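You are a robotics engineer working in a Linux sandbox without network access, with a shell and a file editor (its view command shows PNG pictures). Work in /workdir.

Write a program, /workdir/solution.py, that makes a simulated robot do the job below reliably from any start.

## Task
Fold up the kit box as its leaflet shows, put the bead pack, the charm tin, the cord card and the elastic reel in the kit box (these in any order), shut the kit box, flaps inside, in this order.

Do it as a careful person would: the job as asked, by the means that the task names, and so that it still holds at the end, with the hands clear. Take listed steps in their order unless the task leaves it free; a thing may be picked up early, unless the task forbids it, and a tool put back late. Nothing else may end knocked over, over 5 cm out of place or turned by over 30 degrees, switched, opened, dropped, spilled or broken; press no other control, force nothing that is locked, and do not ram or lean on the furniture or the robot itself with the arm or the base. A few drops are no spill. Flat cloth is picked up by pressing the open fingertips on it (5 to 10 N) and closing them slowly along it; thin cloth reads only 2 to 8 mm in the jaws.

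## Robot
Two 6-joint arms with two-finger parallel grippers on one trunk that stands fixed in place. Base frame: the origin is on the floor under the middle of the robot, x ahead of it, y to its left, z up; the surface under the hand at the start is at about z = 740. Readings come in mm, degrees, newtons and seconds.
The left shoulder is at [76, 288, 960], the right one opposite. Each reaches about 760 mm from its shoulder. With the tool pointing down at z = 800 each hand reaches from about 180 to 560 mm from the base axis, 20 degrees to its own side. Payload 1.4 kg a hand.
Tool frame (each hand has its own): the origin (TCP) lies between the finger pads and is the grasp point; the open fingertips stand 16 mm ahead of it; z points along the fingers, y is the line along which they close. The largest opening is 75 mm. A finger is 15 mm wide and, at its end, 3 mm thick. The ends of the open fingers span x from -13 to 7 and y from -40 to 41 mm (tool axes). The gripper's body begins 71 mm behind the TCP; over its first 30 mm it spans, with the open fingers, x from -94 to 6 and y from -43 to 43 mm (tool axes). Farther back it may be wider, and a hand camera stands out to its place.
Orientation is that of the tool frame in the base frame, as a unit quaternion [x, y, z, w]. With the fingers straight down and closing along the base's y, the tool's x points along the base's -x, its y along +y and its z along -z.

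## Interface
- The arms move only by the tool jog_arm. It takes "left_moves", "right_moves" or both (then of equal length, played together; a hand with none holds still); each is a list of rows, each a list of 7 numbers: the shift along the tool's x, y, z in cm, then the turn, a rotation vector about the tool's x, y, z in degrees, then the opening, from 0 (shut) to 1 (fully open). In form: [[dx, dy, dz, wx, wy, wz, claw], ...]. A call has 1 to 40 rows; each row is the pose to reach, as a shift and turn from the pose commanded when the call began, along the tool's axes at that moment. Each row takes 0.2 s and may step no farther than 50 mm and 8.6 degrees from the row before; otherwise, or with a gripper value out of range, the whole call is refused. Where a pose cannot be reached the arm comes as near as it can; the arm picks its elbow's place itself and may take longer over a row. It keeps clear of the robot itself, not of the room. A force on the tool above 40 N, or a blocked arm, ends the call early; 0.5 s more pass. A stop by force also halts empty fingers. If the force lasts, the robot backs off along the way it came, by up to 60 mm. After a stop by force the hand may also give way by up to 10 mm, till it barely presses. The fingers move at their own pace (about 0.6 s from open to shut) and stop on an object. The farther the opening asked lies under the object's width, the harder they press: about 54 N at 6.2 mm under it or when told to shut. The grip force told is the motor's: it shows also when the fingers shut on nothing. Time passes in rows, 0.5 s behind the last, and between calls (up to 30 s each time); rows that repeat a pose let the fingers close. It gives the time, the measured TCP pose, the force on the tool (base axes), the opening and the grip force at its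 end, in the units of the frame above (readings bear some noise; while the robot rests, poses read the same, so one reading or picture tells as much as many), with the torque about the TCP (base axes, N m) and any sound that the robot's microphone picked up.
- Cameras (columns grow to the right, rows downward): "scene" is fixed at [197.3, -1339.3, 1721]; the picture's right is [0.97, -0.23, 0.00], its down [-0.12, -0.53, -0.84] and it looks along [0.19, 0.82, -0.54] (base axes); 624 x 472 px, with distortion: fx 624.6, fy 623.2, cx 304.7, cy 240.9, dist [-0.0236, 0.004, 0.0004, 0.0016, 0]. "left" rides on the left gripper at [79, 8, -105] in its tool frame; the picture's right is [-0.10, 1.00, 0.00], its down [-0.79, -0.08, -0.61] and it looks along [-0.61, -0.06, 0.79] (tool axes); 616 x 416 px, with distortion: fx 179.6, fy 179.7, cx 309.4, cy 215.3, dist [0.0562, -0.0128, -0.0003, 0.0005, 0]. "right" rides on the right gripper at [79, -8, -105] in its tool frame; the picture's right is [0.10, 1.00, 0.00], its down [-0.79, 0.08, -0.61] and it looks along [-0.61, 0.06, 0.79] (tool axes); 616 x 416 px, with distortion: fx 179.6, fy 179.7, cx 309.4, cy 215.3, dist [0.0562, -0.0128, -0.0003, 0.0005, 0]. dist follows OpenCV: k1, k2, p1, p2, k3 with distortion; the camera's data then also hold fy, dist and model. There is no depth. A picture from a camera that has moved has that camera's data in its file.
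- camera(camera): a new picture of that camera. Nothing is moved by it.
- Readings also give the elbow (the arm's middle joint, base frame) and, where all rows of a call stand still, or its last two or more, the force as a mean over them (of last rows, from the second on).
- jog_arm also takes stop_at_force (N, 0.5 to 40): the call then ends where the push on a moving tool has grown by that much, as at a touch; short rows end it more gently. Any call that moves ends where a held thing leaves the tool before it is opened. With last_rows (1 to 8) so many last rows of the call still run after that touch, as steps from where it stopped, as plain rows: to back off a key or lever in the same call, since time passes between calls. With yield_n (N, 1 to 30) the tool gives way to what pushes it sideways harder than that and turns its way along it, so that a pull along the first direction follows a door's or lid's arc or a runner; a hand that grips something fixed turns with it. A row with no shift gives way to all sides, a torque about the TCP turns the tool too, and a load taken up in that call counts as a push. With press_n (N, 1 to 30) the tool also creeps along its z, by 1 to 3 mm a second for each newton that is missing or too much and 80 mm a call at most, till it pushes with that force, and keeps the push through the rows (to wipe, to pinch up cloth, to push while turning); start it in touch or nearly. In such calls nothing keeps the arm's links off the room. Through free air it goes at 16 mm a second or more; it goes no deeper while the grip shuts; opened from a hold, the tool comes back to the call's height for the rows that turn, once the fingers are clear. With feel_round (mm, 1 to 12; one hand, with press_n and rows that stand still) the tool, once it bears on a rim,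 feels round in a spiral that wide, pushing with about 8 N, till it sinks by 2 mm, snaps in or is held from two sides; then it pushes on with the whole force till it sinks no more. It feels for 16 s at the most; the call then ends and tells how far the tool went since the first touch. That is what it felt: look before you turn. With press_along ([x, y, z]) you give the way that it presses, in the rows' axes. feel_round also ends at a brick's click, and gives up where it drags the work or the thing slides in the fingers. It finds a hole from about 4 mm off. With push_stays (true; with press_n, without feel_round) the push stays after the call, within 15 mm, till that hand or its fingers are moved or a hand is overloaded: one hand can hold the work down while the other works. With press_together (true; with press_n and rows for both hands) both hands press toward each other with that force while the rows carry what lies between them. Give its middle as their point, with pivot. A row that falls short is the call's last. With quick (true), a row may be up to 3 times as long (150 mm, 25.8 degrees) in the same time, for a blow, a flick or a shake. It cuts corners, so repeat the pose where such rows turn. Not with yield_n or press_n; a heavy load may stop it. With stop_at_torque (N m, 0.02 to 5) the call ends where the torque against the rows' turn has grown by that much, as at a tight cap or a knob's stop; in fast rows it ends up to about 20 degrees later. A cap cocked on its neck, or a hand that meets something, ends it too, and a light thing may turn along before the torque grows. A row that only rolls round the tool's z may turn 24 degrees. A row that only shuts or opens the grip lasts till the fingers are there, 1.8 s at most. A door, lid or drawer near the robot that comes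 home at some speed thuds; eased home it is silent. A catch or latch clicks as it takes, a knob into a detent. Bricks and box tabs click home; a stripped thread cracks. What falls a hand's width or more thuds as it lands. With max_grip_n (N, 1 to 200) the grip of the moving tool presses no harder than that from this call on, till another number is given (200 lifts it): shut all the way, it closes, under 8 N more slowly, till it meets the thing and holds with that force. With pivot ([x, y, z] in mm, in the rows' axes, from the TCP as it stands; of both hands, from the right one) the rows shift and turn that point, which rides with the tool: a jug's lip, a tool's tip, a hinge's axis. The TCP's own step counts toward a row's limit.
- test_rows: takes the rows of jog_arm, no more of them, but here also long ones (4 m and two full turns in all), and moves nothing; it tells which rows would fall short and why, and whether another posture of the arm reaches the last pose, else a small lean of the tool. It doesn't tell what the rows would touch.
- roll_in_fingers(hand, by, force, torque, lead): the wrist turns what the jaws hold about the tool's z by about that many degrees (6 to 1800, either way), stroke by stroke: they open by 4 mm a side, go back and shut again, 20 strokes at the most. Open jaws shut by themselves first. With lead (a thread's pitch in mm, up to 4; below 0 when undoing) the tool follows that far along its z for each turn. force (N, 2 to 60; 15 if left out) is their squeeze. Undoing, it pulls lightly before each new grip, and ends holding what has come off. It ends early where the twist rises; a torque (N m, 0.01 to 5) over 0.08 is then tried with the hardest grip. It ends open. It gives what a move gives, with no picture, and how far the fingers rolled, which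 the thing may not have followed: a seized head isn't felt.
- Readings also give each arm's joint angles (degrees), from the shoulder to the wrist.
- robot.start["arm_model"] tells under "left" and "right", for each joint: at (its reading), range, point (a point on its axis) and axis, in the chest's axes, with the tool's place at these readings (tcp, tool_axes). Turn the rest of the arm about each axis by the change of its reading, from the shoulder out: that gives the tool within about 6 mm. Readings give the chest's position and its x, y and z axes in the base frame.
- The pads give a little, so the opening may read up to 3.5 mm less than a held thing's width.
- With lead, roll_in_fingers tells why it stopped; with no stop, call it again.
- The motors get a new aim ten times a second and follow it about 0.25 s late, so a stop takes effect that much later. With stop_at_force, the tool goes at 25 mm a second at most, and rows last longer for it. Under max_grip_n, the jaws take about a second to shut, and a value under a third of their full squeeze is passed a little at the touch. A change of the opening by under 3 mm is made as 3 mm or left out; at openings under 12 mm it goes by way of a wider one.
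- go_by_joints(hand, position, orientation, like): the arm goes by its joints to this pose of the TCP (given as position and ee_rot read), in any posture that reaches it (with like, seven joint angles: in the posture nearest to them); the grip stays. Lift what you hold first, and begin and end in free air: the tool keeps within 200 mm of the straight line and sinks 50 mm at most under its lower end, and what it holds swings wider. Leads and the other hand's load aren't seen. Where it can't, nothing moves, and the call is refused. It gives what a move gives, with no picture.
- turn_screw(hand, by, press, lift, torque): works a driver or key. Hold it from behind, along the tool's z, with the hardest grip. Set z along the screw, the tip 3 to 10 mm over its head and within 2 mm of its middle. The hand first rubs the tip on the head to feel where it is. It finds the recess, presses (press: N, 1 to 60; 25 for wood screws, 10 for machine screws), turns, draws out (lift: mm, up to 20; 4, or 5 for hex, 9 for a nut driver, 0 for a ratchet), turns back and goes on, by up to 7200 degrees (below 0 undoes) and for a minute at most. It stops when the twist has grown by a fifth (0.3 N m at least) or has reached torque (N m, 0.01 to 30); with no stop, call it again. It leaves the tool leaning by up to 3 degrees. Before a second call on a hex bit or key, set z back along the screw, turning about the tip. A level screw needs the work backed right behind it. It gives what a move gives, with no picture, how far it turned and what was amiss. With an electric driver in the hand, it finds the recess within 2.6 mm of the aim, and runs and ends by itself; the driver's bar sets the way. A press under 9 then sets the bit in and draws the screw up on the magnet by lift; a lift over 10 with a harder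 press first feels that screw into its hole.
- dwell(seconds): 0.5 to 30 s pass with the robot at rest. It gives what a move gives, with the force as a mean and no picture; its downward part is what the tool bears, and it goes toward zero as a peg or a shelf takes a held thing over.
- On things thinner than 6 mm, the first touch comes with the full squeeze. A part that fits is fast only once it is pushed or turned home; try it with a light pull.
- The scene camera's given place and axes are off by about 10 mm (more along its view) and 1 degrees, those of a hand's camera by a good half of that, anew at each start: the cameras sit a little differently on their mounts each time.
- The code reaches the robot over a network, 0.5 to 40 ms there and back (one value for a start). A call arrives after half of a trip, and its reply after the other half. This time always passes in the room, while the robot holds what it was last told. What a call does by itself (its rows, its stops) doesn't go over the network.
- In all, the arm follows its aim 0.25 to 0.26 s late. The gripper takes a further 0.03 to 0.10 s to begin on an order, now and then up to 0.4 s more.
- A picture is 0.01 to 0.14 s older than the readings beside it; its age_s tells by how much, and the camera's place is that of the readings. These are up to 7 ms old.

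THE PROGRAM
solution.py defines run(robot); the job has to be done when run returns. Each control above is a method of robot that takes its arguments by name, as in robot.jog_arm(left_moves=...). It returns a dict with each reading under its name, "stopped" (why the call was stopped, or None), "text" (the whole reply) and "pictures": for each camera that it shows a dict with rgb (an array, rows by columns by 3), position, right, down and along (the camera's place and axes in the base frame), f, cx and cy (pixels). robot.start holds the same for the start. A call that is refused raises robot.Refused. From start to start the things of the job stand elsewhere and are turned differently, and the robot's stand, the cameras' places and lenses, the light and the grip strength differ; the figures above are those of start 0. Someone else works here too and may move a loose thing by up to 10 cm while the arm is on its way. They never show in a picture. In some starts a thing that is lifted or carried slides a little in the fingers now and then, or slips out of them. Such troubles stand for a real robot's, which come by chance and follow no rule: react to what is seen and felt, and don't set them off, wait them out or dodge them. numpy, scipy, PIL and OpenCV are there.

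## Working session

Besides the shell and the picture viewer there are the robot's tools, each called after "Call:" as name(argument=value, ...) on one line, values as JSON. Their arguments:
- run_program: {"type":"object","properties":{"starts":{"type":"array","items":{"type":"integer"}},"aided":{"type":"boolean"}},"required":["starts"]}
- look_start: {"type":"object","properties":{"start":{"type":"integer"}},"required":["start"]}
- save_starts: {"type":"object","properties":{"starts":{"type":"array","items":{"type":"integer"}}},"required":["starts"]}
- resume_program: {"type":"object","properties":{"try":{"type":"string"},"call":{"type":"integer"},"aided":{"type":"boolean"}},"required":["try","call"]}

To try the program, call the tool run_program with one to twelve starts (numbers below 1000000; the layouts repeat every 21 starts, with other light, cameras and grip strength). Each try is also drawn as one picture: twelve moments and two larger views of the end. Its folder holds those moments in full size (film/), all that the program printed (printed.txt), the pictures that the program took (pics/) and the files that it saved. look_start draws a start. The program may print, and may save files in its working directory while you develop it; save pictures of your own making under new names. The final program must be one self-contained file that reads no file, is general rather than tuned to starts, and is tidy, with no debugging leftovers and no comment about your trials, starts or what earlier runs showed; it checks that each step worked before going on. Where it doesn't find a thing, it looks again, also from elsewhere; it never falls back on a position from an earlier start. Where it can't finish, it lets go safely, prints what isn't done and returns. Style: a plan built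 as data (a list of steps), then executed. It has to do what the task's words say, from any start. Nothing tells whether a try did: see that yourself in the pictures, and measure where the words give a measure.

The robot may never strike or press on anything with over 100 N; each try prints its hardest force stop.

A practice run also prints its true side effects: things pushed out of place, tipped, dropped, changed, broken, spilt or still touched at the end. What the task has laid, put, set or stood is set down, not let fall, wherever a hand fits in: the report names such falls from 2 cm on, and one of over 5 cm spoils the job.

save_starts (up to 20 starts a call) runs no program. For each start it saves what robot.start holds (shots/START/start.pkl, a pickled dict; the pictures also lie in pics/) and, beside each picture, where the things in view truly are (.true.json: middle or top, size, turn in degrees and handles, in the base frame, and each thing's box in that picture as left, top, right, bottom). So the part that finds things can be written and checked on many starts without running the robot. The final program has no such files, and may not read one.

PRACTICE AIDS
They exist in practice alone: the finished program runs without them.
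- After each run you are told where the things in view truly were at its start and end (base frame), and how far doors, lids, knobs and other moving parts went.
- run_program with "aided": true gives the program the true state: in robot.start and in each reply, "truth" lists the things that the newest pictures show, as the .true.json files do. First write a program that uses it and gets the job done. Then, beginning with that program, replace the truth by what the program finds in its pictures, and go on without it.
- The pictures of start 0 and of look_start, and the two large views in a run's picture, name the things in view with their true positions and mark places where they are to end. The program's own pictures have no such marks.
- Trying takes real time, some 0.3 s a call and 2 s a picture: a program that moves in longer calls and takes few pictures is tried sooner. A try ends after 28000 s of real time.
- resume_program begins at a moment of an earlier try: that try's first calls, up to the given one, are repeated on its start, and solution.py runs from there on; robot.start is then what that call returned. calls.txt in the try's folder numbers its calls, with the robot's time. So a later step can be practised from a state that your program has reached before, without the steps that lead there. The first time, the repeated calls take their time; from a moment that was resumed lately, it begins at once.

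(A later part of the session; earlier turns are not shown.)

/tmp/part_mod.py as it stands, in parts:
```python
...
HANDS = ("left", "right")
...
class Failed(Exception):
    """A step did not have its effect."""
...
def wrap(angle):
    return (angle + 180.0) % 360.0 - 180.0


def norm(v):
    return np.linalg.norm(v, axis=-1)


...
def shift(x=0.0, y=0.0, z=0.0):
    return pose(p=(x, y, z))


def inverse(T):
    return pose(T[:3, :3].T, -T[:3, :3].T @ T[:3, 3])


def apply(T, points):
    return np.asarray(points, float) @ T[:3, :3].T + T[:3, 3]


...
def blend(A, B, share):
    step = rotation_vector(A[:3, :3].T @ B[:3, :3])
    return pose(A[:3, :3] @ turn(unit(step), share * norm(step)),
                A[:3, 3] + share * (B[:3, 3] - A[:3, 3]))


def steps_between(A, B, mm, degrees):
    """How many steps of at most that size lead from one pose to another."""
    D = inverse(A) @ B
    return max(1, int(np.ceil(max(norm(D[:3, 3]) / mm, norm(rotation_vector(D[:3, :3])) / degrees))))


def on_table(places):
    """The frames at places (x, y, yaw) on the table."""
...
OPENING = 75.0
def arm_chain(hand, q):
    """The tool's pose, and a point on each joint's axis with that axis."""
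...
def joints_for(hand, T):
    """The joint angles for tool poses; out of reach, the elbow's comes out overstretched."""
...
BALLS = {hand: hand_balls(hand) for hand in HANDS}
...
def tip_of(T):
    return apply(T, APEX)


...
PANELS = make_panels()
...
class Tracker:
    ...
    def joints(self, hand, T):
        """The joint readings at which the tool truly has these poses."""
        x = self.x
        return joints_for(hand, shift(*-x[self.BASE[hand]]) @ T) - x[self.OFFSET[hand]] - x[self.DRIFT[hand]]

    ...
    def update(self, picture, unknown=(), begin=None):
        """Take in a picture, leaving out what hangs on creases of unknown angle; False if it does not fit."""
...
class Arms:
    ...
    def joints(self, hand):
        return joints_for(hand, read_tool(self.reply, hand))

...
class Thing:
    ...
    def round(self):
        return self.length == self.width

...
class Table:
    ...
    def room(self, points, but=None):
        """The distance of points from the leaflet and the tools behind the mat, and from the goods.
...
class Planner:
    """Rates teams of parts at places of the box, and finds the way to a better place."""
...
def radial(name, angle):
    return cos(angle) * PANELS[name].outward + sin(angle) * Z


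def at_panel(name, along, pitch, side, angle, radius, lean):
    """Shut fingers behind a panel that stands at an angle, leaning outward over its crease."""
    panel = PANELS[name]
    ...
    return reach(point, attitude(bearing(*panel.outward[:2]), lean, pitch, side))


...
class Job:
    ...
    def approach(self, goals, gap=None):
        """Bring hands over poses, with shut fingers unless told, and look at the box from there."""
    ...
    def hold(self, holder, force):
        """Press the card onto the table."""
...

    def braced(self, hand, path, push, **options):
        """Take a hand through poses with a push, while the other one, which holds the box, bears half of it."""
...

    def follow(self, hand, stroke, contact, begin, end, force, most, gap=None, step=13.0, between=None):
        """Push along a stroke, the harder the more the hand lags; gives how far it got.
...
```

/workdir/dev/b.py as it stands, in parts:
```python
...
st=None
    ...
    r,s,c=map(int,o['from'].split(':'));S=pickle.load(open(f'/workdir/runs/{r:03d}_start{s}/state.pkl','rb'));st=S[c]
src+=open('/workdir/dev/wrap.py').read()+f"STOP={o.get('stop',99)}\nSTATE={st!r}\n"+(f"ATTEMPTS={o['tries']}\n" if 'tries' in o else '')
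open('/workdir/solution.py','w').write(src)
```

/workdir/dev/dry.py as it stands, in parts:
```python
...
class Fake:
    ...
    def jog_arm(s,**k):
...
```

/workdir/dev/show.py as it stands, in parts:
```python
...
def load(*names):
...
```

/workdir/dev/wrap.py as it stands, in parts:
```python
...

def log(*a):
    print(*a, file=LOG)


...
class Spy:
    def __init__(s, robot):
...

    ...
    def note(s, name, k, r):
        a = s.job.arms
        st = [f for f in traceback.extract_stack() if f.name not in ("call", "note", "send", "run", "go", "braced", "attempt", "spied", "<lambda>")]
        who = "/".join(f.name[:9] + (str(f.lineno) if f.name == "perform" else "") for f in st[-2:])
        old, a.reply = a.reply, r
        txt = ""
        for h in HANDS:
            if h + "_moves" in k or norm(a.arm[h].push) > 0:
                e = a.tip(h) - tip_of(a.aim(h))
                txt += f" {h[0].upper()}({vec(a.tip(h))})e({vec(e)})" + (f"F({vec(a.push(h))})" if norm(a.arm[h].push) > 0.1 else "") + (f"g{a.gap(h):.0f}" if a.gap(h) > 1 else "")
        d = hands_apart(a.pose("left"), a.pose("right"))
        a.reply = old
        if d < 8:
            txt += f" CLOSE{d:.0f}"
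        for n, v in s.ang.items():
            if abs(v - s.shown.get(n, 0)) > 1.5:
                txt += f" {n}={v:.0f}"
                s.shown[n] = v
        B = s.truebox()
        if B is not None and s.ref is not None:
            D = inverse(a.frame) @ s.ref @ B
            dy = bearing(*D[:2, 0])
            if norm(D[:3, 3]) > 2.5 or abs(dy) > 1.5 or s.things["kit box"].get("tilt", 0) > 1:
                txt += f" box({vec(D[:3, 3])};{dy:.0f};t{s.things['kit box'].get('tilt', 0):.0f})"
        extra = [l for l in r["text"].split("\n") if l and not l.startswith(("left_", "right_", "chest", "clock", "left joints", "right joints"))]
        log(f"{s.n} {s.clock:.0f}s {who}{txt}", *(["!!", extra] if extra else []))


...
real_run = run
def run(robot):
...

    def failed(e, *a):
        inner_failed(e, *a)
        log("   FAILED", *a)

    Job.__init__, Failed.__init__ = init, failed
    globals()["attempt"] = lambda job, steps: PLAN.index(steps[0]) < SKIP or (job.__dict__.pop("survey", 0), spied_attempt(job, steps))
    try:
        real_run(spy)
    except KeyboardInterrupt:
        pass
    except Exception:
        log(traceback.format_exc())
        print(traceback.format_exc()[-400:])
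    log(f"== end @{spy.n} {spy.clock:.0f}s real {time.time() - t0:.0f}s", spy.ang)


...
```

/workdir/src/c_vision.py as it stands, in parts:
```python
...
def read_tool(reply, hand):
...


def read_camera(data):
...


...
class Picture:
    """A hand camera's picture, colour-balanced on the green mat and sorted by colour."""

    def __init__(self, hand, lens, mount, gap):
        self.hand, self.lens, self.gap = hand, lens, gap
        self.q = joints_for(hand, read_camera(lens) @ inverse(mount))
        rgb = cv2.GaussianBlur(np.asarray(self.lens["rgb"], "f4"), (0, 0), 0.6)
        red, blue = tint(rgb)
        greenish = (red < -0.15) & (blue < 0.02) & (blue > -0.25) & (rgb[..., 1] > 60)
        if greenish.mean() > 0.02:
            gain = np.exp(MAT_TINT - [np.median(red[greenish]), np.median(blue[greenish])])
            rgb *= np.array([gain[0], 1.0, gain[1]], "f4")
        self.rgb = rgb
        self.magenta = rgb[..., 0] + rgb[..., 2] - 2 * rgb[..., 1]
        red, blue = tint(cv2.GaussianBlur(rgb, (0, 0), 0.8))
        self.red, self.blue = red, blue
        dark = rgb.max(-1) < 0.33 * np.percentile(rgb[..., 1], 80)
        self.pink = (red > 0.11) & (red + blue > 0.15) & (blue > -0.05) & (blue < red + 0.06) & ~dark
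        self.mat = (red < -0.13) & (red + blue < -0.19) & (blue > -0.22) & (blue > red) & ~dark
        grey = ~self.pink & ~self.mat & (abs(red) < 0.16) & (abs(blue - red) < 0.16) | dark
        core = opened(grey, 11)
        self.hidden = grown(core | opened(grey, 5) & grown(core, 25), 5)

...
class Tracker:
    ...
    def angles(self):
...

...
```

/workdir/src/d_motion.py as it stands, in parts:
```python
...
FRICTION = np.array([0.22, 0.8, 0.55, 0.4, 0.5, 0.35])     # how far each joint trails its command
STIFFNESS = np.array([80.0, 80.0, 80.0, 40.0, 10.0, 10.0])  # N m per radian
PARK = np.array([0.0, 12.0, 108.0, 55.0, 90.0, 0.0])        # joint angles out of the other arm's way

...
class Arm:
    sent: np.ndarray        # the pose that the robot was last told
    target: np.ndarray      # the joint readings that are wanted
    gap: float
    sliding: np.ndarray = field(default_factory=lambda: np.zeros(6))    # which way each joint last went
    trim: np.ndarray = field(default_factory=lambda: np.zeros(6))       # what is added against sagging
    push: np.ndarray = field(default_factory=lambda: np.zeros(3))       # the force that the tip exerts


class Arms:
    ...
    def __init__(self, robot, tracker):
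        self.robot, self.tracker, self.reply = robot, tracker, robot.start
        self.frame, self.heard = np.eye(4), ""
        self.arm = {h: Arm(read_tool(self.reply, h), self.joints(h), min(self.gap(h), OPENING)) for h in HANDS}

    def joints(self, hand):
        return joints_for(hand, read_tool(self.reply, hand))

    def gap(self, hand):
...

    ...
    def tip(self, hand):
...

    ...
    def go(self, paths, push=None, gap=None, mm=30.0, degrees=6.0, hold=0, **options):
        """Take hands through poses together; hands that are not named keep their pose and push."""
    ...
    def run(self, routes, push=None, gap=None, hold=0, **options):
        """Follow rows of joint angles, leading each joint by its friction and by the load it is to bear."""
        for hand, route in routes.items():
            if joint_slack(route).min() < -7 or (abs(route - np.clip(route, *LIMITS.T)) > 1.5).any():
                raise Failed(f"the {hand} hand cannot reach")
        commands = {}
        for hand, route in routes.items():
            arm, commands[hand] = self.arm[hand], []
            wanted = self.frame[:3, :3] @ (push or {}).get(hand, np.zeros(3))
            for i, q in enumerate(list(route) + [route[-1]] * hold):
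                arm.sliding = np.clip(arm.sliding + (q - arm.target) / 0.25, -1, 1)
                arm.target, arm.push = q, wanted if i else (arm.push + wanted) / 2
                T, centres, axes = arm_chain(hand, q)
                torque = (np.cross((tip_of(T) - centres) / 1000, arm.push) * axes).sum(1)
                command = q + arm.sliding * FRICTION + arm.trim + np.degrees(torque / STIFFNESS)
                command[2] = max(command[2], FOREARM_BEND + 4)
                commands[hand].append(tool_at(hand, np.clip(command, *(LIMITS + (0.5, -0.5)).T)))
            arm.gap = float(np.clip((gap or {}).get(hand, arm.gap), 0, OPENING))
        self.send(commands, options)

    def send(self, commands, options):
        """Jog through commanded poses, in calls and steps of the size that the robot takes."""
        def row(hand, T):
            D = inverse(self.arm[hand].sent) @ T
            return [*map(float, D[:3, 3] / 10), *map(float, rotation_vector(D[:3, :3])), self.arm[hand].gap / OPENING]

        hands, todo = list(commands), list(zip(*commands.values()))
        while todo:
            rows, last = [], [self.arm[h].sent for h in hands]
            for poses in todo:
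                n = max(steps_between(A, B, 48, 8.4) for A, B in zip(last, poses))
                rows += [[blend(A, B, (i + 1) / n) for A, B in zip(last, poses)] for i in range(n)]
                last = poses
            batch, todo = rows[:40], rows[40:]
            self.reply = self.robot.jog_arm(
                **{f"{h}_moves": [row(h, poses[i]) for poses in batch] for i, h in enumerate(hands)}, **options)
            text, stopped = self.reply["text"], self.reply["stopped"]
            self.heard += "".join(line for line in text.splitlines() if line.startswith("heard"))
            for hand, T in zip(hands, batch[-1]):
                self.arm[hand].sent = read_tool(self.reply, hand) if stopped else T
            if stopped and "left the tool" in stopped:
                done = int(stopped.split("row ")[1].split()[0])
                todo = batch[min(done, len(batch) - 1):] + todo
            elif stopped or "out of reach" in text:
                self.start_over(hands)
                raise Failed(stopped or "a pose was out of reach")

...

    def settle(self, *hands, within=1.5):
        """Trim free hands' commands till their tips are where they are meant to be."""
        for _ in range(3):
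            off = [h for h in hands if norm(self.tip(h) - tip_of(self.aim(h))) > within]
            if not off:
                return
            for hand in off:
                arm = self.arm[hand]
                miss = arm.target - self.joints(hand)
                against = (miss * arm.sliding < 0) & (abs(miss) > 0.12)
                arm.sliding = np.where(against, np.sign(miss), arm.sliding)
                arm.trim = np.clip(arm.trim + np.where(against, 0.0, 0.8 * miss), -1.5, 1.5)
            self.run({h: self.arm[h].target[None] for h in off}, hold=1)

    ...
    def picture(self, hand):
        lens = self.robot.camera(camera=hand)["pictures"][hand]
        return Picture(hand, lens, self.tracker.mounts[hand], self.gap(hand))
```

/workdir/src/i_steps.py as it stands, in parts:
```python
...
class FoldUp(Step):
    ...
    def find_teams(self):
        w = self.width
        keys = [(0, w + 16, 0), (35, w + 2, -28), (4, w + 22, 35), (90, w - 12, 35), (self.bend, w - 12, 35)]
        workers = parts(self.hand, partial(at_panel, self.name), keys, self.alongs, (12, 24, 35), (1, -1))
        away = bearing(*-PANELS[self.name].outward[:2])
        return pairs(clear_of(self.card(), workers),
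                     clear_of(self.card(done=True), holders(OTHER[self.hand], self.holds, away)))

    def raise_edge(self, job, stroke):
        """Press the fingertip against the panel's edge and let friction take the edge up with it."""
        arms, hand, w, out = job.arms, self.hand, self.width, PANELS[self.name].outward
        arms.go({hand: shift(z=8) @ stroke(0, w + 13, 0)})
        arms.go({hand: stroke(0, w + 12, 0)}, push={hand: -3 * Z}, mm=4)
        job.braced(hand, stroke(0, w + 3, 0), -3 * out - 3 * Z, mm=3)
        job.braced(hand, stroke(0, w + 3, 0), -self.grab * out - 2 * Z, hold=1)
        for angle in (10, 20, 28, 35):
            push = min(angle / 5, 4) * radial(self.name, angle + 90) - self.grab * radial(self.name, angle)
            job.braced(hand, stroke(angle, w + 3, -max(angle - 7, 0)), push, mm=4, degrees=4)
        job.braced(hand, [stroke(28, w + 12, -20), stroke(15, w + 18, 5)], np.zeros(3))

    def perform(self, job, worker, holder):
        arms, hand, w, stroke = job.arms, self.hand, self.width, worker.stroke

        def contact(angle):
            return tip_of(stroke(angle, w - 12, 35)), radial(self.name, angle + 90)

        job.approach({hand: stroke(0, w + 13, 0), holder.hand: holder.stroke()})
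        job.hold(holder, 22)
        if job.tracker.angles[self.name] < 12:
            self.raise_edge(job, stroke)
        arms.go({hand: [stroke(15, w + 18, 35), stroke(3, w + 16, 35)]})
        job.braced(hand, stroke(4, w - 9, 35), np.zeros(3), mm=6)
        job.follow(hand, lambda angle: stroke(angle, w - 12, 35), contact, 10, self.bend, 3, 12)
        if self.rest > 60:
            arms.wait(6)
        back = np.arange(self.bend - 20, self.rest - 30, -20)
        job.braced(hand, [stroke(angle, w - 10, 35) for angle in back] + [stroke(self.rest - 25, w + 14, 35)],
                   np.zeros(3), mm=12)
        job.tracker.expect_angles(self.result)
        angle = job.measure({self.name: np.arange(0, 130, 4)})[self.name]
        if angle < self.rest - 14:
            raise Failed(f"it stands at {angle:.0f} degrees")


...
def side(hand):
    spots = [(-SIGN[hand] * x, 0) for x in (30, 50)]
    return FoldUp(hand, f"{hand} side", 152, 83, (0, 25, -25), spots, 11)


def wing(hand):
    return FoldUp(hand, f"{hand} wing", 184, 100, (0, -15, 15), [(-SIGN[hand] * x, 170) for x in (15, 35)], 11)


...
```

```bash
cd /workdir && cat > dev/ld.py <<'E'
import sys,os,pickle;sys.path.insert(0,'/workdir/dev')
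from show import *
M=load(*sorted(os.listdir('/workdir/src')));np.set_printoptions(precision=1,suppress=True,linewidth=200)
from functools import partial
def job_at(run,start,call):
    S=pickle.loads(pickle.load(open(f'/workdir/runs/{run:03d}_start{start}/state.pkl','rb'))[call])
    def make(c,d): o=c.__new__(c);o.__dict__.update(d);return o
    j=make(M.Job,S['job']);j.tracker=make(M.Tracker,S['tracker']);j.table=make(M.Table,S['table']);j.planner=M.Planner(j.tracker,j.table)
    j.arms=make(M.Arms,{**S['arms'],'tracker':j.tracker,'reply':S['reply'],'arm':{h:make(M.Arm,d) for h,d in S['arm'].items()}});j.spy=S['spy'];return j
E
cat > /tmp/t1.py <<'E'
import sys;sys.path.insert(0,'dev')
from ld import *
for s,c,a in((19,52,(25,12,-1)),(0,52,(25,35,-1)),(18,48,(0,12,-1)),(8,52,(25,35,-1))):
    j=job_at(46,s,c);B=M.on_table(j.tracker.place)
    for key in((0,46,0),(4,34,35),(150,31,35)):
        T=B@M.at_panel('right side',*a,*key);q=j.tracker.joints('right',T)
        Tt,P,A=M.arm_chain('right',q);J=np.cross(A,(M.tip_of(Tt)-P)/1000)@B[:3,:3]
        C=J.T@np.diag(1/M.STIFFNESS)@J*1000
        b=M.apply(T,M.BALLS['right'][:,:3])
        print(s,key,q,'room',(j.table.room(b)-M.BALLS['right'][:,3]).min().round(),'low',(b[:,2]-740-M.BALLS['right'][:,3])[:-3].min().round(),'C',C[0],C[1,1:],C[2,2].round(1),'tau/Fr',np.degrees(J@[-11,0,-2]/M.STIFFNESS)/M.FRICTION)
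E
python3 /tmp/t1.py
```

```text
19 (0, 46, 0) [31.6 44.3 94.7 25.9 95.5 32.6] room 35.0 low 81.0 C [ 5.4  0.7 -1.6] [4.9 1.9] 2.9 tau/Fr [ 12.6  -0.5  -2.7  -5.7 -18.6   9. ]
19 (4, 34, 35) [ 19.4  39.9 116.   -8.   62.7  31.2] room 25.0 low 51.0 C [ 3.6  1.1 -2.2] [5.3 1.5] 3.8 tau/Fr [ 12.6  -0.1  -1.7  -2.6 -12.6   6.2]
19 (150, 31, 35) [ 27.3  40.8 109.1  -5.1  66.5  38.8] room 61.0 low 66.0 C [ 3.6  1.2 -2.5] [5.5 1.4] 4.5 tau/Fr [ 12.5  -0.2  -2.1  -3.5 -11.    6.1]
0 (0, 46, 0) [ 49.6  42.2 103.2  19.8 120.5  62.8] room 133.0 low 42.0 C [ 5.4  0.7 -1.8] [4.8 2. ] 3.1 tau/Fr [  9.1  -1.2  -4.7  -8.4 -13.6   9. ]
0 (4, 34, 35) [ 42.3  37.4 133.5 -34.3 101.5  66.9] room 85.0 low 27.0 C [ 4.7  0.8 -3. ] [5.5 2. ] 3.9 tau/Fr [  9.1  -1.   -4.4  -5.3 -13.1   6.4]
0 (150, 31, 35) [ 47.5  39.6 120.  -22.2 105.2  70.5] room 135.0 low 43.0 C [ 4.7  1.3 -3.3] [5.8 1.9] 4.8 tau/Fr [  9.2  -0.9  -4.3  -5.7 -12.3   6.4]
18 (0, 46, 0) [32.3 48.8 86.4 30.4 93.6 20.9] room 90.0 low 81.0 C [ 5.9  0.5 -0.9] [4.4 2.3] 3.0 tau/Fr [ 15.3   0.1  -1.2  -3.1 -21.6   9. ]
18 (4, 34, 35) [20.  48.1 97.6 12.7 57.5 18.2] room 50.0 low 51.0 C [ 4.4  1.2 -1.8] [4.3 1.8] 4.0 tau/Fr [ 15.2   0.5  -0.   -0.7 -15.2   6.4]
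18 (150, 31, 35) [27.9 47.  95.6 11.4 60.3 26.7] room 87.0 low 66.0 C [ 4.3  1.4 -2. ] [4.5 1.7] 4.4 tau/Fr [ 15.2   0.3  -0.7  -1.7 -14.2   6.3]
8 (0, 46, 0) [ 45.6  41.9 103.8  17.9 123.3  61.6] room 38.0 low 42.0 C [ 5.3  0.8 -1.9] [4.8 2. ] 3.2 tau/Fr [  8.1  -1.2  -4.9  -8.6 -12.2   9.1]
8 (4, 34, 35) [ 39.1  36.6 135.4 -38.5 106.5  64.7] room 33.0 low 27.0 C [ 4.7  1.  -3.1] [5.3 1.8] 4.0 tau/Fr [  8.2  -1.1  -4.6  -5.4 -12.4   6.5]
8 (150, 31, 35) [ 43.7  38.9 121.4 -25.9 109.9  68.1] room 77.0 low 43.0 C [ 4.5  1.4 -3.3] [5.8 1.7] 4.9 tau/Fr [  8.1  -0.9  -4.5  -5.8 -11.7   6.5]
```

```bash
cd /workdir && ls runs/046_start8/film && python3 -c "
import cv2,glob
fs=sorted(glob.glob('runs/046_start8/film/*.png'));print([cv2.imread(f).shape for f in fs[:2]])"
```

```text
00_0s.png
01_11s.png
02_21s.png
03_32s.png
04_42s.png
05_48s.png
06_64s.png
07_70s.png
08_82s.png
09_94s.png
10_100s.png
11_110s.png
[(400, 640, 3), (400, 640, 3)]
```

View /workdir/runs/046_start8/film.png

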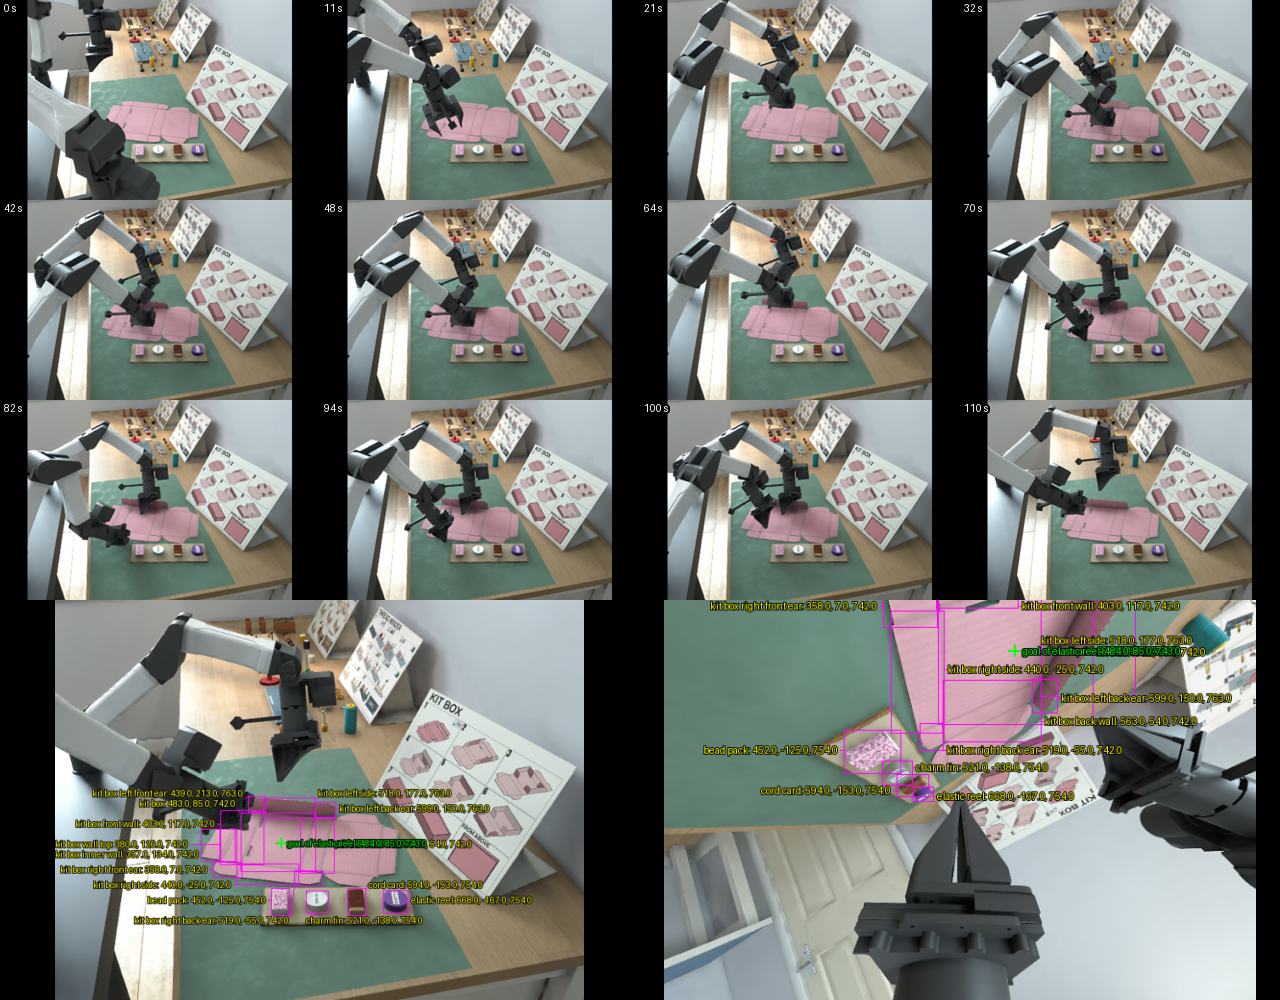

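```bash
cd /workdir && python3 -c "
import cv2
a=cv2.imread('runs/046_start8/film/08_82s.png')[130:340,40:400];cv2.imwrite('v/a.png',cv2.resize(a,None,fx=3,fy=3,interpolation=cv2.INTER_CUBIC))"; sed -n '/^67 /,/^70 /p' runs/046_start8/log.txt | cut -c1-200
```

```text
67 80s perform1502/raise_edg L(-32,-6,-0)e(-2,-6,-2)F(0,0,-22) R(155,-26,15)e(-1,-1,-1)
68 82s spied_att/perform1503 L(-33,-6,-0)e(-3,-6,-2)F(0,0,-22) R(153,-25,4)e(-3,0,1)
69 83s spied_att/perform1504 L(-29,-6,6)e(1,-6,4)F(0,0,-22) R(143,-24,6)e(12,1,4) !! ['stops so far: 1, the hardest at 40 N', 'stopped in row 5 (right hand): the force on the tool passed its limit at 
   FAILED stopped in row 5 (right hand): the force on the tool passed its limit at 40 N (the readings are from after the stop); the commanded pose is now the measured one
70 84s spied_att/let_go L(-31,-6,5)e(-2,0,-1) R(144,-24,5)e(1,0,-1) !! ['stops so far: 1, the hardest at 40 N']
```

View /workdir/v/a.png

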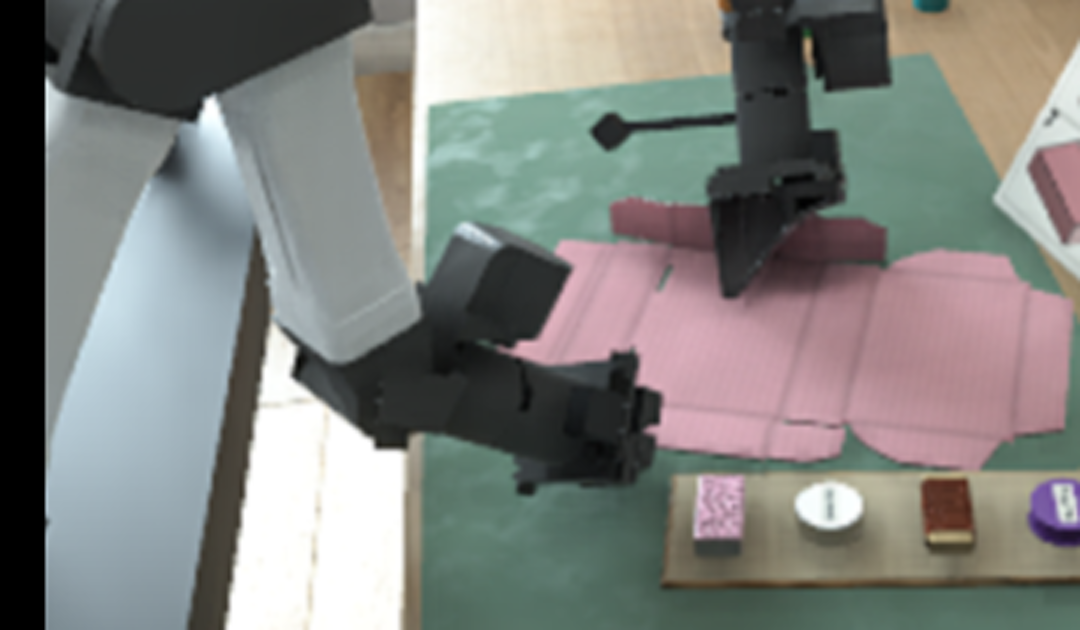

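```bash
cd /workdir && python3 - <<'E'
import re
def sub(f,a,b,n=1):
    s=open(f).read();assert s.count(a)>=1,(f,a);open(f,'w').write(s.replace(a,b) if n==0 else s.replace(a,b,n))
f='src/d_motion.py'
sub(f,'''PARK = np''','''FLEX = 0.11                                                 # the links give so much more, unseen by the readings
PARK = np''')
sub(f,'''    push: np.ndarray = field(default_factory=lambda: np.zeros(3))       # the force that the tip exerts
''','''    push: np.ndarray = field(default_factory=lambda: np.zeros(3))       # the force that the tip exerts
    lead: np.ndarray = field(default_factory=lambda: np.zeros(6))       # how far the motors give under it
''')
sub(f,'''        self.arm = {h: Arm(read_tool(self.reply, h), self.joints(h), min(self.gap(h), OPENING)) for h in HANDS}

    def joints(self, hand):
        return joints_for(hand, read_tool(self.reply, hand))
''','''        self.start_over()

    def start_over(self):
        """Take the present poses as the commanded ones."""
        tools = {hand: read_tool(self.reply, hand) for hand in HANDS}
        self.arm = {hand: Arm(T, joints_for(hand, T), min(self.gap(hand), OPENING)) for hand, T in tools.items()}

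    def joints(self, hand):
        """The joint readings, less what the links give under the load."""
        arm, read = self.arm[hand], joints_for(hand, read_tool(self.reply, hand))
        return read - FLEX * (arm.target + (1 + FLEX) * arm.lead - read)
''')
sub(f,'''                arm.sliding = np.clip(arm.sliding + (q - arm.target) / 0.25, -1, 1)
                arm.target, arm.push = q, wanted if i else (arm.push + wanted) / 2
                T, centres, axes = arm_chain(hand, q)
                torque = (np.cross((tip_of(T) - centres) / 1000, arm.push) * axes).sum(1)
                command = q + arm.sliding * FRICTION + arm.trim + np.degrees(torque / STIFFNESS)
''','''                arm.push = wanted if i else (arm.push + wanted) / 2
                T, centres, axes = arm_chain(hand, q)
                lead = np.degrees((np.cross((tip_of(T) - centres) / 1000, arm.push) * axes).sum(1) / STIFFNESS)
                arm.sliding = np.clip(arm.sliding + 4 * (q - arm.target) + (lead - arm.lead), -1, 1)
                arm.target, arm.lead = q, lead
                command = q + arm.sliding * FRICTION + arm.trim + (1 + FLEX) * lead
''')
s=open(f).read()
a=s.index('        hands, todo = list(commands)');b=s.index('    def settle')
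s=s[:a]+'''        todo = [dict(zip(commands, poses)) for poses in zip(*commands.values())]
        while todo:
            rows, last = [], {h: self.arm[h].sent for h in todo[0]}
            for poses in todo:
                n = max(steps_between(last[h], T, 48, 8.4) for h, T in poses.items())
                rows += [{h: blend(last[h], T, (i + 1) / n) for h, T in poses.items()} for i in range(n)]
                last = poses
            batch, todo = rows[:40], rows[40:]
            self.reply = self.robot.jog_arm(**{f"{h}_moves": [row(h, T[h]) for T in batch] for h in last}, **options)
            text, stopped = self.reply["text"], self.reply["stopped"]
            self.heard += "".join(line for line in text.splitlines() if line.startswith("heard"))
            if stopped and "left the tool" in stopped:
                done = int(stopped.split("row ")[1].split()[0])
                resting = {h: self.arm[h].sent for h in HANDS}
                todo = [{**resting, **poses} for poses in batch[min(done, len(batch) - 1):] + todo]
                batch = [{h: read_tool(self.reply, h) for h in HANDS}]
            elif stopped or "out of reach" in text:
                self.start_over()
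                raise Failed(stopped or "a pose was out of reach")
            for hand, T in batch[-1].items():
                self.arm[hand].sent = T

'''+s[b:]
s=s.replace('''        return Picture(hand, lens, self.tracker.mounts[hand], self.gap(hand))''','''        flex = joints_for(hand, read_tool(self.reply, hand)) - self.joints(hand)
        return Picture(hand, lens, joints_for(hand, read_camera(lens) @ inverse(self.tracker.mounts[hand])) - flex,
                       self.gap(hand))''')
open(f,'w').write(s)
f='src/c_vision.py'
sub(f,'''    def __init__(self, hand, lens, mount, gap):
        self.hand, self.lens, self.gap = hand, lens, gap
        self.q = joints_for(hand, read_camera(lens) @ inverse(mount))
''','''    def __init__(self, hand, lens, q, gap):
        self.hand, self.lens, self.q, self.gap = hand, lens, q, gap
''')
f='src/i_steps.py'
s=open(f).read()
a=s.index('    def raise_edge');b=s.index('        job.follow(hand, lambda angle')
s=s[:a]+'''    def raise_edge(self, job, stroke, grab):
        """Press the fingertip against the panel's edge and let friction take the edge up; False if it slips."""
        arms, hand, w, out = job.arms, self.hand, self.width, PANELS[self.name].outward
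        arms.go({hand: [shift(z=20) @ stroke(0, w + 14, 0), shift(z=8) @ stroke(0, w + 13, 0)]})
        arms.go({hand: stroke(0, w + 12, 0)}, push={hand: -3 * Z}, mm=4)
        job.braced(hand, stroke(0, w + 3, 0), -5 * out - 5 * Z, mm=3)
        job.braced(hand, stroke(0, w + 3, 0), -grab * out - 6 * Z, hold=1)
        for angle in (10, 20, 30, 40):
            push = min(angle / 5, 4) * radial(self.name, angle + 90) - grab * radial(self.name, angle)
            goal = stroke(angle, w + 3, -max(angle - 7, 0))
            job.braced(hand, goal, push, mm=3, degrees=4)
            if norm(arms.tip(hand) - tip_of(goal)) > 20:
                job.braced(hand, shift(z=20) @ stroke(angle, w + 14, 0), np.zeros(3))
                return angle > 30
        job.braced(hand, stroke(30, w + 14, -20), np.zeros(3))
        return True

    def perform(self, job, worker, holder):
        arms, hand, w, stroke = job.arms, self.hand, self.width, worker.stroke

        def contact(angle):
            return tip_of(stroke(angle, w - 12, 35)), radial(self.name, angle + 90)

        job.approach({hand: stroke(0, w + 13, 0), holder.hand: holder.stroke()})
        job.hold(holder, 24)
        if job.tracker.angles[self.name] < 12 and not any(
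                self.raise_edge(job, stroke, self.grab + more) for more in (0, 2, 4)):
            raise Failed("its edge slips off the finger")
        arms.go({hand: [stroke(15, w + 18, 35), stroke(2, w + 16, 35)]})
        job.braced(hand, stroke(2, w - 9, 35), -1.5 * Z, mm=6)
'''+s[b:]
s=s.replace('(35, w + 2, -28)','(40, w + 2, -33)').replace('spots, 11)','spots, 12)').replace('(15, 35)], 11)','(15, 35)], 12)')
open(f,'w').write(s)
sub('dev/wrap.py','"left joints", "right joints"))]','"left joints", "right joints", "stops so far"))]')
sub('dev/wrap.py','''*(["!!", extra] if extra else []))''','''*(["!!", " ".join(extra)[:90]] if extra else []))''')
sub('dev/wrap.py','''        log(f"{s.n} {s.clock:.0f}s {who}{txt}"''','''        log(f"{s.n} {who.replace('spied_att/', '').replace('perform', 'p')}{txt}"''')
sub('dev/wrap.py','''    try:
        real_run(spy)''','''    globals()["print"] = lambda *a, file=None, _p=__builtins__["print"] if isinstance(__builtins__, dict) else __builtins__.print: _p(*a, file=file) if file else _p(str(a[0])[:110])
    try:
        real_run(spy)''')
E
sed -i 's/^def log(\*a):/def log(*a):/' dev/wrap.py
cat > dev/lg.sh <<'E'
#!/bin/bash
# lg.sh RUN START [from-regex] [to-regex]: compact log
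f=$(printf "/workdir/runs/%03d_start%s/log.txt" $1 $2)
sed -n "/${3:-.}/,/${4:-zzzz}/p" $f | sed -E 's/ [LR]\([^)]*\)e\([^)]*\)F\([^)]*,-(24|22|12|18)\)//; s/-0([,)])/0\1/g' | cut -c1-190
E
cat > dev/sm.sh <<'E'
#!/bin/bash
# sm.sh RUN: summary
for d in $(printf "/workdir/runs/%03d_start*" $1); do echo "#### $(basename $d)"; grep -E "^==|FAILED|!!|slide|BAD|Error|CLOSE-" $d/log.txt | sed -E 's/fold (up|in) the //; s/\{.*//' | cut -c1-130 | awk '/^==/{printf "%s%s", (p?" ":""), "["$2" "$(NF-3)"]"; p=1; next} {printf "%s   %s\n", (p?"\n":""), $0; p=0} END{print ""}'; tail -1 $d/log.txt | tr -d "'" | sed -E 's/\.[0-9]//g; s/: /=/g'; done
E
chmod +x dev/*.sh; python3 dev/b.py stop=7 tries=2 && python3 -c "import solution"
```

```text
(no output)
```

Call:
run_program(starts=[19,0,18,8], aided=true)

```text
start 19: the program ran to its end; ended at 81 s after 70 calls; force stops 0; side effects: none; picture: runs/047_start19/film.png
truly, at the start (base frame, mm): kit box middle [462.0, 67.0, 741.0], turned -93.0 degrees; bead pack middle [333.0, -183.0, 754.0], turned -81.0 degrees; kit box inside top [464.0, 67.0, 743.0], turned -93.0 degrees; charm tin middle [402.0, -173.0, 754.0], turned -81.0 degrees; cord card middle [476.0, -162.0, 754.0], turned -81.0 degrees; elastic reel middle [550.0, -151.0, 754.0], turned -81.0 degrees; beige goods board middle [442.0, -167.0, 743.0], turned -81.0 degrees; kit box inner wall middle [327.0, 74.0, 741.0], turned to 0.0 degrees (shut 90.0, open 0.0); kit box wall top middle [351.0, 73.0, 741.0], turned to -0.0 degrees (shut 90.0, open 0.0); kit box front wall middle [376.0, 72.0, 741.0], turned to -0.0 degrees (shut 90.0, open 0.0); kit box right front ear middle [367.0, -46.0, 741.0], turned to -0.0 degrees (shut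 90.0, open 0.0); kit box left front ear middle [381.0, 190.0, 741.0], turned to -0.0 degrees (shut 90.0, open 0.0); kit box right side middle [455.0, -51.0, 741.0], turned to 0.0 degrees (shut 90.0, open 0.0); kit box left side middle [469.0, 185.0, 741.0], turned to 0.0 degrees (shut 90.0, open 0.0); kit box right back ear middle [540.0, -56.0, 741.0], turned to 0.0 degrees (shut 90.0, open 0.0); kit box back wall middle [548.0, 62.0, 741.0], turned to -0.0 degrees (shut 90.0, open 0.0)
truly, at the end (base frame, mm): kit box middle [463.0, 68.0, 742.0], turned -93.0 degrees; bead pack middle [333.0, -183.0, 754.0], turned -81.0 degrees; kit box inside top [465.0, 68.0, 743.0], turned -93.0 degrees; charm tin middle [402.0, -173.0, 754.0], turned -81.0 degrees; cord card middle [476.0, -162.0, 754.0], turned -81.0 degrees; elastic reel middle [550.0, -151.0, 754.0], turned -81.0 degrees; kit box left side middle [469.0, 186.0, 742.0], turned to 0.2 degrees (shut 90.0, open 0.0); kit box right side middle [456.0, -50.0, 742.0], turned to 0.0 degrees (shut 90.0, open 0.0); kit box left front ear middle [381.0, 191.0, 742.0], turned to 0.0 degrees (shut 90.0, open 0.0); kit box front wall middle [377.0, 73.0, 742.0], turned to 0.0 degrees (shut 90.0, open 0.0); kit box back wall middle [548.0, 64.0, 742.0], turned to 0.0 degrees (shut 90.0, open 0.0); kit box left back ear middle [554.0, 181.0, 742.0], turned to 0.0 degrees (shut 90.0, open 0.0); kit box right front ear middle [369.0, -45.0, 742.0], turned to 0.0 degrees (shut 90.0, open 0.0); kit box wall top middle [352.0, 74.0, 742.0], turned to -0.0 degrees (shut 90.0, open 0.0); kit box right back ear middle [541.0, -54.0, 742.0], turned to 0.0 degrees (shut 90.0, open 0.0); kit box inner wall middle [328.0, 75.0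, 742.0], turned to -0.0 degrees (shut 90.0, open 0.0)
truly, parts that move: kit box inner wall turns from 90 (shut) to 0 (open) degrees: 0 at the start, 0 to 0 on the way, -0 at the end; kit box wall top turns from 90 (shut) to 0 (open) degrees: -0 at the start, -0 to -0 on the way, -0 at the end; kit box front wall turns from 90 (shut) to 0 (open) degrees: -0 at the start, -0 to -0 on the way, 0 at the end; kit box right front ear turns from 90 (shut) to 0 (open) degrees: -0 at the start, -0 to -0 on the way, 0 at the end; kit box left front ear turns from 90 (shut) to 0 (open) degrees: -0 at the start, -0 to -0 on the way, 0 at the end; kit box right side turns from 90 (shut) to 0 (open) degrees: 0 at the start, 0 to 0 on the way, 0 at the end; kit box left side turns from 90 (shut) to 0 (open) degrees: 0 at the start, 0 to 5.4 on the way, 0.2 at the end; kit box right back ear turns from 90 (shut) to 0 (open) degrees: 0 at the start, 0 to 0 on the way, 0 at the end
fold up the left side: its edge slips off the finger
fold up the left side: its edge slips off the finger
Giving up: its edge slips off the finger. Not done: fold up the left side; fold up the right side; fold in the

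start 0: the program ran to its end; ended at 34 s after 31 calls; force stops 0; side effects: none; picture: runs/047_start0/film.png
truly, at the start (base frame, mm): kit box middle [427.0, 132.0, 741.0], turned -103.0 degrees; bead pack middle [616.0, -187.0, 754.0], turned 91.0 degrees; kit box inside top [428.0, 132.0, 743.0], turned -103.0 degrees; charm tin middle [546.0, -188.0, 754.0], turned 91.0 degrees; cord card middle [471.0, -190.0, 754.0], turned 91.0 degrees; elastic reel middle [396.0, -191.0, 754.0], turned 91.0 degrees; kit box right front ear middle [315.0, 37.0, 741.0], turned to -0.0 degrees (shut 90.0, open 0.0); kit box front wall middle [343.0, 151.0, 741.0], turned to -0.0 degrees (shut 90.0, open 0.0); kit box wall top middle [319.0, 157.0, 741.0], turned to -0.0 degrees (shut 90.0, open 0.0); kit box inner wall middle [295.0, 162.0, 741.0], turned to 0.0 degrees (shut 90.0, open 0.0); kit box right side middle [401.0, 17.0, 741.0], turned to 0.0 degrees (shut 90.0, open 0.0); kit box right back ear middle [484.0, -1.0, 741.0], turned to 0.0 degrees (shut 90.0, open 0.0); kit box back wall middle [510.0, 114.0, 741.0], turned to -0.0 degrees (shut 90.0, open 0.0); kit box left front ear middle [367.0, 267.0, 741.0], turned to -0.0 degrees (shut 90.0, open 0.0); kit box left side middle [453.0, 248.0, 741.0], turned to 0.0 degrees (shut 90.0, open 0.0); kit box left back ear middle [536.0, 229.0, 741.0], turned to 0.0 degrees (shut 90.0, open 0.0)
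truly, at the end (base frame, mm): kit box middle [429.0, 135.0, 742.0], turned -103.0 degrees; bead pack middle [616.0, -187.0, 754.0], turned 91.0 degrees; kit box inside top [430.0, 135.0, 743.0], turned -103.0 degrees; charm tin middle [546.0, -188.0, 754.0], turned 91.0 degrees; cord card middle [471.0, -190.0, 754.0], turned 91.0 degrees; elastic reel middle [396.0, -191.0, 754.0], turned 91.0 degrees; kit box right side middle [403.0, 20.0, 742.0], turned to 0.0 degrees (shut 90.0, open 0.0); kit box left side middle [455.0, 251.0, 742.0], turned to 0.0 degrees (shut 90.0, open 0.0); kit box back wall middle [512.0, 116.0, 742.0], turned to -0.0 degrees (shut 90.0, open 0.0); kit box front wall middle [345.0, 154.0, 742.0], turned to 0.0 degrees (shut 90.0, open 0.0); kit box right back ear middle [486.0, 2.0, 742.0], turned to 0.0 degrees (shut 90.0, open 0.0); kit box left back ear middle [538.0, 232.0, 742.0], turned to 0.0 degrees (shut 90.0, open 0.0); kit box left front ear middle [369.0, 270.0, 742.0], turned to 0.0 degrees (shut 90.0, open 0.0); kit box right front ear middle [317.0, 40.0, 742.0], turned to 0.0 degrees (shut 90.0, open 0.0); kit box wall top middle [321.0, 160.0, 742.0], turned to -0.0 degrees (shut 90.0, open 0.0); kit box inner wall middle [297.0, 165.0, 742.0], turned to -0.0 degrees (shut 90.0, open 0.0)
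truly, parts that move: kit box right front ear turns from 90 (shut) to 0 (open) degrees: -0 at the start, -0 to -0 on the way, 0 at the end; kit box front wall turns from 90 (shut) to 0 (open) degrees: -0 at the start, -0 to -0 on the way, 0 at the end; kit box wall top turns from 90 (shut) to 0 (open) degrees: -0 at the start, -0 to -0 on the way, -0 at the end; kit box inner wall turns from 90 (shut) to 0 (open) degrees: 0 at the start, 0 to 0 on the way, -0 at the end; kit box right side turns from 90 (shut) to 0 (open) degrees: 0 at the start, 0 to 0 on the way, 0 at the end; kit box right back ear turns from 90 (shut) to 0 (open) degrees: 0 at the start, 0 to 0 on the way, 0 at the end; kit box back wall turns from 90 (shut) to 0 (open) degrees: -0 at the start, -0 to -0 on the way, -0 at the end; kit box left front ear turns from 90 (shut) to 0 (open) degrees: -0 at the start, -0 to -0 on the way, 0 at the end
fold up the left side: stopped in row 1 (right hand): the arm was blocked (hand on something outside); the com
fold up the left side: stopped in row 5 (right hand): the arm was blocked (hand on something outside); the com
Giving up: stopped in row 5 (right hand): the arm was blocked (hand on something outside); the commanded pose

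start 18: the program ran to its end; ended at 262 s after 196 calls; force stops 2, the hardest at 40 N; side effects: none; picture: runs/047_start18/film.png
truly, at the start (base frame, mm): kit box middle [410.0, 82.0, 741.0], turned -77.0 degrees; bead pack middle [577.0, -258.0, 754.0], turned 72.0 degrees; kit box inside top [412.0, 82.0, 743.0], turned -77.0 degrees; charm tin middle [511.0, -236.0, 754.0], turned 72.0 degrees; cord card middle [440.0, -213.0, 754.0], turned 72.0 degrees; elastic reel middle [369.0, -189.0, 754.0], turned 72.0 degrees; kit box inner wall middle [279.0, 51.0, 741.0], turned to -0.0 degrees (shut 90.0, open 0.0); kit box wall top middle [302.0, 56.0, 741.0], turned to -0.0 degrees (shut 90.0, open 0.0); kit box front wall middle [326.0, 62.0, 741.0], turned to -0.0 degrees (shut 90.0, open 0.0); kit box right front ear middle [352.0, -53.0, 741.0], turned to -0.0 degrees (shut 90.0, open 0.0); kit box left front ear middle [297.0, 176.0, 741.0], turned to -0.0 degrees (shut 90.0, open 0.0); kit box right side middle [437.0, -33.0, 741.0], turned to 0.0 degrees (shut 90.0, open 0.0); kit box left side middle [383.0, 197.0, 741.0], turned to 0.0 degrees (shut 90.0, open 0.0); beige goods board middle [473.0, -224.0, 743.0], turned 72.0 degrees; kit box back wall middle [493.0, 102.0, 741.0], turned to -0.0 degrees (shut 90.0, open 0.0); kit box right back ear middle [520.0, -13.0, 741.0], turned to 0.0 degrees (shut 90.0, open 0.0)
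truly, at the end (base frame, mm): kit box middle [386.0, 141.0, 742.0], turned -22.0 degrees; bead pack middle [577.0, -258.0, 754.0], turned 72.0 degrees; kit box inside top [387.0, 143.0, 743.0], turned -22.0 degrees; charm tin middle [511.0, -236.0, 754.0], turned 72.0 degrees; cord card middle [440.0, -213.0, 754.0], turned 72.0 degrees; elastic reel middle [369.0, -189.0, 754.0], turned 72.0 degrees; kit box left side middle [295.0, 178.0, 763.0], turned to 85.4 degrees (shut 90.0, open 0.0); kit box left back ear middle [341.0, 225.0, 765.0], turned to 89.6 degrees (shut 90.0, open 0.0); kit box inner wall middle [336.0, 16.0, 742.0], turned to -0.0 degrees (shut 90.0, open 0.0); kit box left front ear middle [296.0, 109.0, 765.0], turned to 84.3 degrees (shut 90.0, open 0.0); kit box wall top middle [345.0, 39.0, 742.0], turned to -0.1 degrees (shut 90.0, open 0.0); kit box front wall middle [354.0, 62.0, 742.0], turned to 0.1 degrees (shut 90.0, open 0.0); kit box right front ear middle [429.0, 54.0, 766.0], turned to 81.6 degrees (shut 90.0, open 0.0); kit box back wall middle [419.0, 221.0, 742.0], turned to -0.1 degrees (shut 90.0, open 0.0); kit box left lid wing middle [350.0, 338.0, 742.0], turned to 0.0 degrees (shut 90.0, open 0.0); kit box right back ear middle [479.0, 168.0, 766.0], turned to 91.4 degrees (shut 90.0, open 0.0)
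truly, parts that move: kit box inner wall turns from 90 (shut) to 0 (open) degrees: -0 at the start, -0 to -0 on the way, -0 at the end; kit box wall top turns from 90 (shut) to 0 (open) degrees: -0 at the start, -0.1 to -0 on the way, -0.1 at the end; kit box front wall turns from 90 (shut) to 0 (open) degrees: -0 at the start, -0.3 to 0.3 on the way, 0.1 at the end; kit box right front ear turns from 90 (shut) to 0 (open) degrees: -0 at the start, -31.6 to 165.7 on the way, 81.6 at the end; kit box left front ear turns from 90 (shut) to 0 (open) degrees: -0 at the start, -27.7 to 160.1 on the way, 84.3 at the end; kit box right side turns from 90 (shut) to 0 (open) degrees: 0 at the start, 0 to 147.4 on the way, 82.2 at the end; kit box left side turns from 90 (shut) to 0 (open) degrees: 0 at the start, 0 to 146 on the way, 85.4 at the end; kit box back wall turns from 90 (shut) to 0 (open) degrees: -0 at the start, -0.2 to 1.2 on the way, -0.1 at the end
fold in the right back ear: it stands at 64 degrees
raise and lock the front wall: stopped in row 4 (right hand): the force on the tool passed its limit at 40 N (
raise and lock the front wall: stopped in row 4 (right hand): the force on the tool passed its limit at 40 N (
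Giving up: stopped in row 4 (right hand): the force on the tool passed its limit at 40 N (the readings are fro

start 8: the program ran to its end; ended at 35 s after 31 calls; force stops 0; side effects: none; picture: runs/047_start8/film.png
truly, at the start (base frame, mm): kit box middle [482.0, 84.0, 741.0], turned -111.0 degrees; bead pack middle [452.0, -125.0, 754.0], turned -101.0 degrees; kit box inside top [484.0, 84.0, 743.0], turned -111.0 degrees; charm tin middle [521.0, -138.0, 754.0], turned -101.0 degrees; cord card middle [594.0, -153.0, 754.0], turned -101.0 degrees; elastic reel middle [668.0, -167.0, 754.0], turned -101.0 degrees; kit box inner wall middle [357.0, 134.0, 741.0], turned to 0.0 degrees (shut 90.0, open 0.0); kit box wall top middle [379.0, 125.0, 741.0], turned to -0.0 degrees (shut 90.0, open 0.0); kit box front wall middle [402.0, 116.0, 741.0], turned to -0.0 degrees (shut 90.0, open 0.0); kit box right front ear middle [358.0, 6.0, 741.0], turned to -0.0 degrees (shut 90.0, open 0.0); kit box left front ear middle [443.0, 226.0, 741.0], turned to -0.0 degrees (shut 90.0, open 0.0); kit box right side middle [439.0, -26.0, 741.0], turned to 0.0 degrees (shut 90.0, open 0.0); kit box left side middle [525.0, 195.0, 741.0], turned to 0.0 degrees (shut 90.0, open 0.0); kit box back wall middle [562.0, 53.0, 741.0], turned to -0.0 degrees (shut 90.0, open 0.0); kit box right back ear middle [519.0, -56.0, 741.0], turned to 0.0 degrees (shut 90.0, open 0.0); kit box left back ear middle [605.0, 163.0, 741.0], turned to 0.0 degrees (shut 90.0, open 0.0)
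truly, at the end (base frame, mm): kit box middle [485.0, 87.0, 742.0], turned -111.0 degrees; bead pack middle [452.0, -125.0, 754.0], turned -101.0 degrees; kit box inside top [486.0, 87.0, 743.0], turned -111.0 degrees; charm tin middle [521.0, -138.0, 754.0], turned -101.0 degrees; cord card middle [594.0, -153.0, 754.0], turned -101.0 degrees; elastic reel middle [668.0, -167.0, 754.0], turned -101.0 degrees; kit box left side middle [528.0, 197.0, 742.0], turned to 0.0 degrees (shut 90.0, open 0.0); kit box right side middle [442.0, -23.0, 742.0], turned to 0.0 degrees (shut 90.0, open 0.0); kit box front wall middle [405.0, 119.0, 742.0], turned to 0.0 degrees (shut 90.0, open 0.0); kit box left front ear middle [446.0, 229.0, 742.0], turned to 0.0 degrees (shut 90.0, open 0.0); kit box right front ear middle [360.0, 9.0, 742.0], turned to 0.0 degrees (shut 90.0, open 0.0); kit box back wall middle [565.0, 56.0, 741.0], turned to -0.0 degrees (shut 90.0, open 0.0); kit box left back ear middle [607.0, 166.0, 742.0], turned to 0.0 degrees (shut 90.0, open 0.0); kit box right back ear middle [521.0, -53.0, 742.0], turned to 0.0 degrees (shut 90.0, open 0.0); kit box wall top middle [382.0, 128.0, 742.0], turned to -0.0 degrees (shut 90.0, open 0.0); kit box inner wall middle [359.0, 136.0, 742.0], turned to -0.0 degrees (shut 90.0, open 0.0)
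truly, parts that move: kit box inner wall turns from 90 (shut) to 0 (open) degrees: 0 at the start, 0 to 0 on the way, -0 at the end; kit box wall top turns from 90 (shut) to 0 (open) degrees: -0 at the start, -0 to -0 on the way, -0 at the end; kit box front wall turns from 90 (shut) to 0 (open) degrees: -0 at the start, -0 to -0 on the way, 0 at the end; kit box right front ear turns from 90 (shut) to 0 (open) degrees: -0 at the start, -0 to -0 on the way, 0 at the end; kit box left front ear turns from 90 (shut) to 0 (open) degrees: -0 at the start, -0 to -0 on the way, 0 at the end; kit box right side turns from 90 (shut) to 0 (open) degrees: 0 at the start, 0 to 0 on the way, 0 at the end; kit box left side turns from 90 (shut) to 0 (open) degrees: 0 at the start, 0 to 0 on the way, 0 at the end; kit box back wall turns from 90 (shut) to 0 (open) degrees: -0 at the start, -0 to -0 on the way, -0 at the end
fold up the left side: stopped in row 1 (right hand): the arm was blocked (hand on something outside); the com
fold up the left side: stopped in row 4 (right hand): the arm was blocked (hand on something outside); the com
Giving up: stopped in row 4 (right hand): the arm was blocked (hand on something outside); the commanded pose
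```

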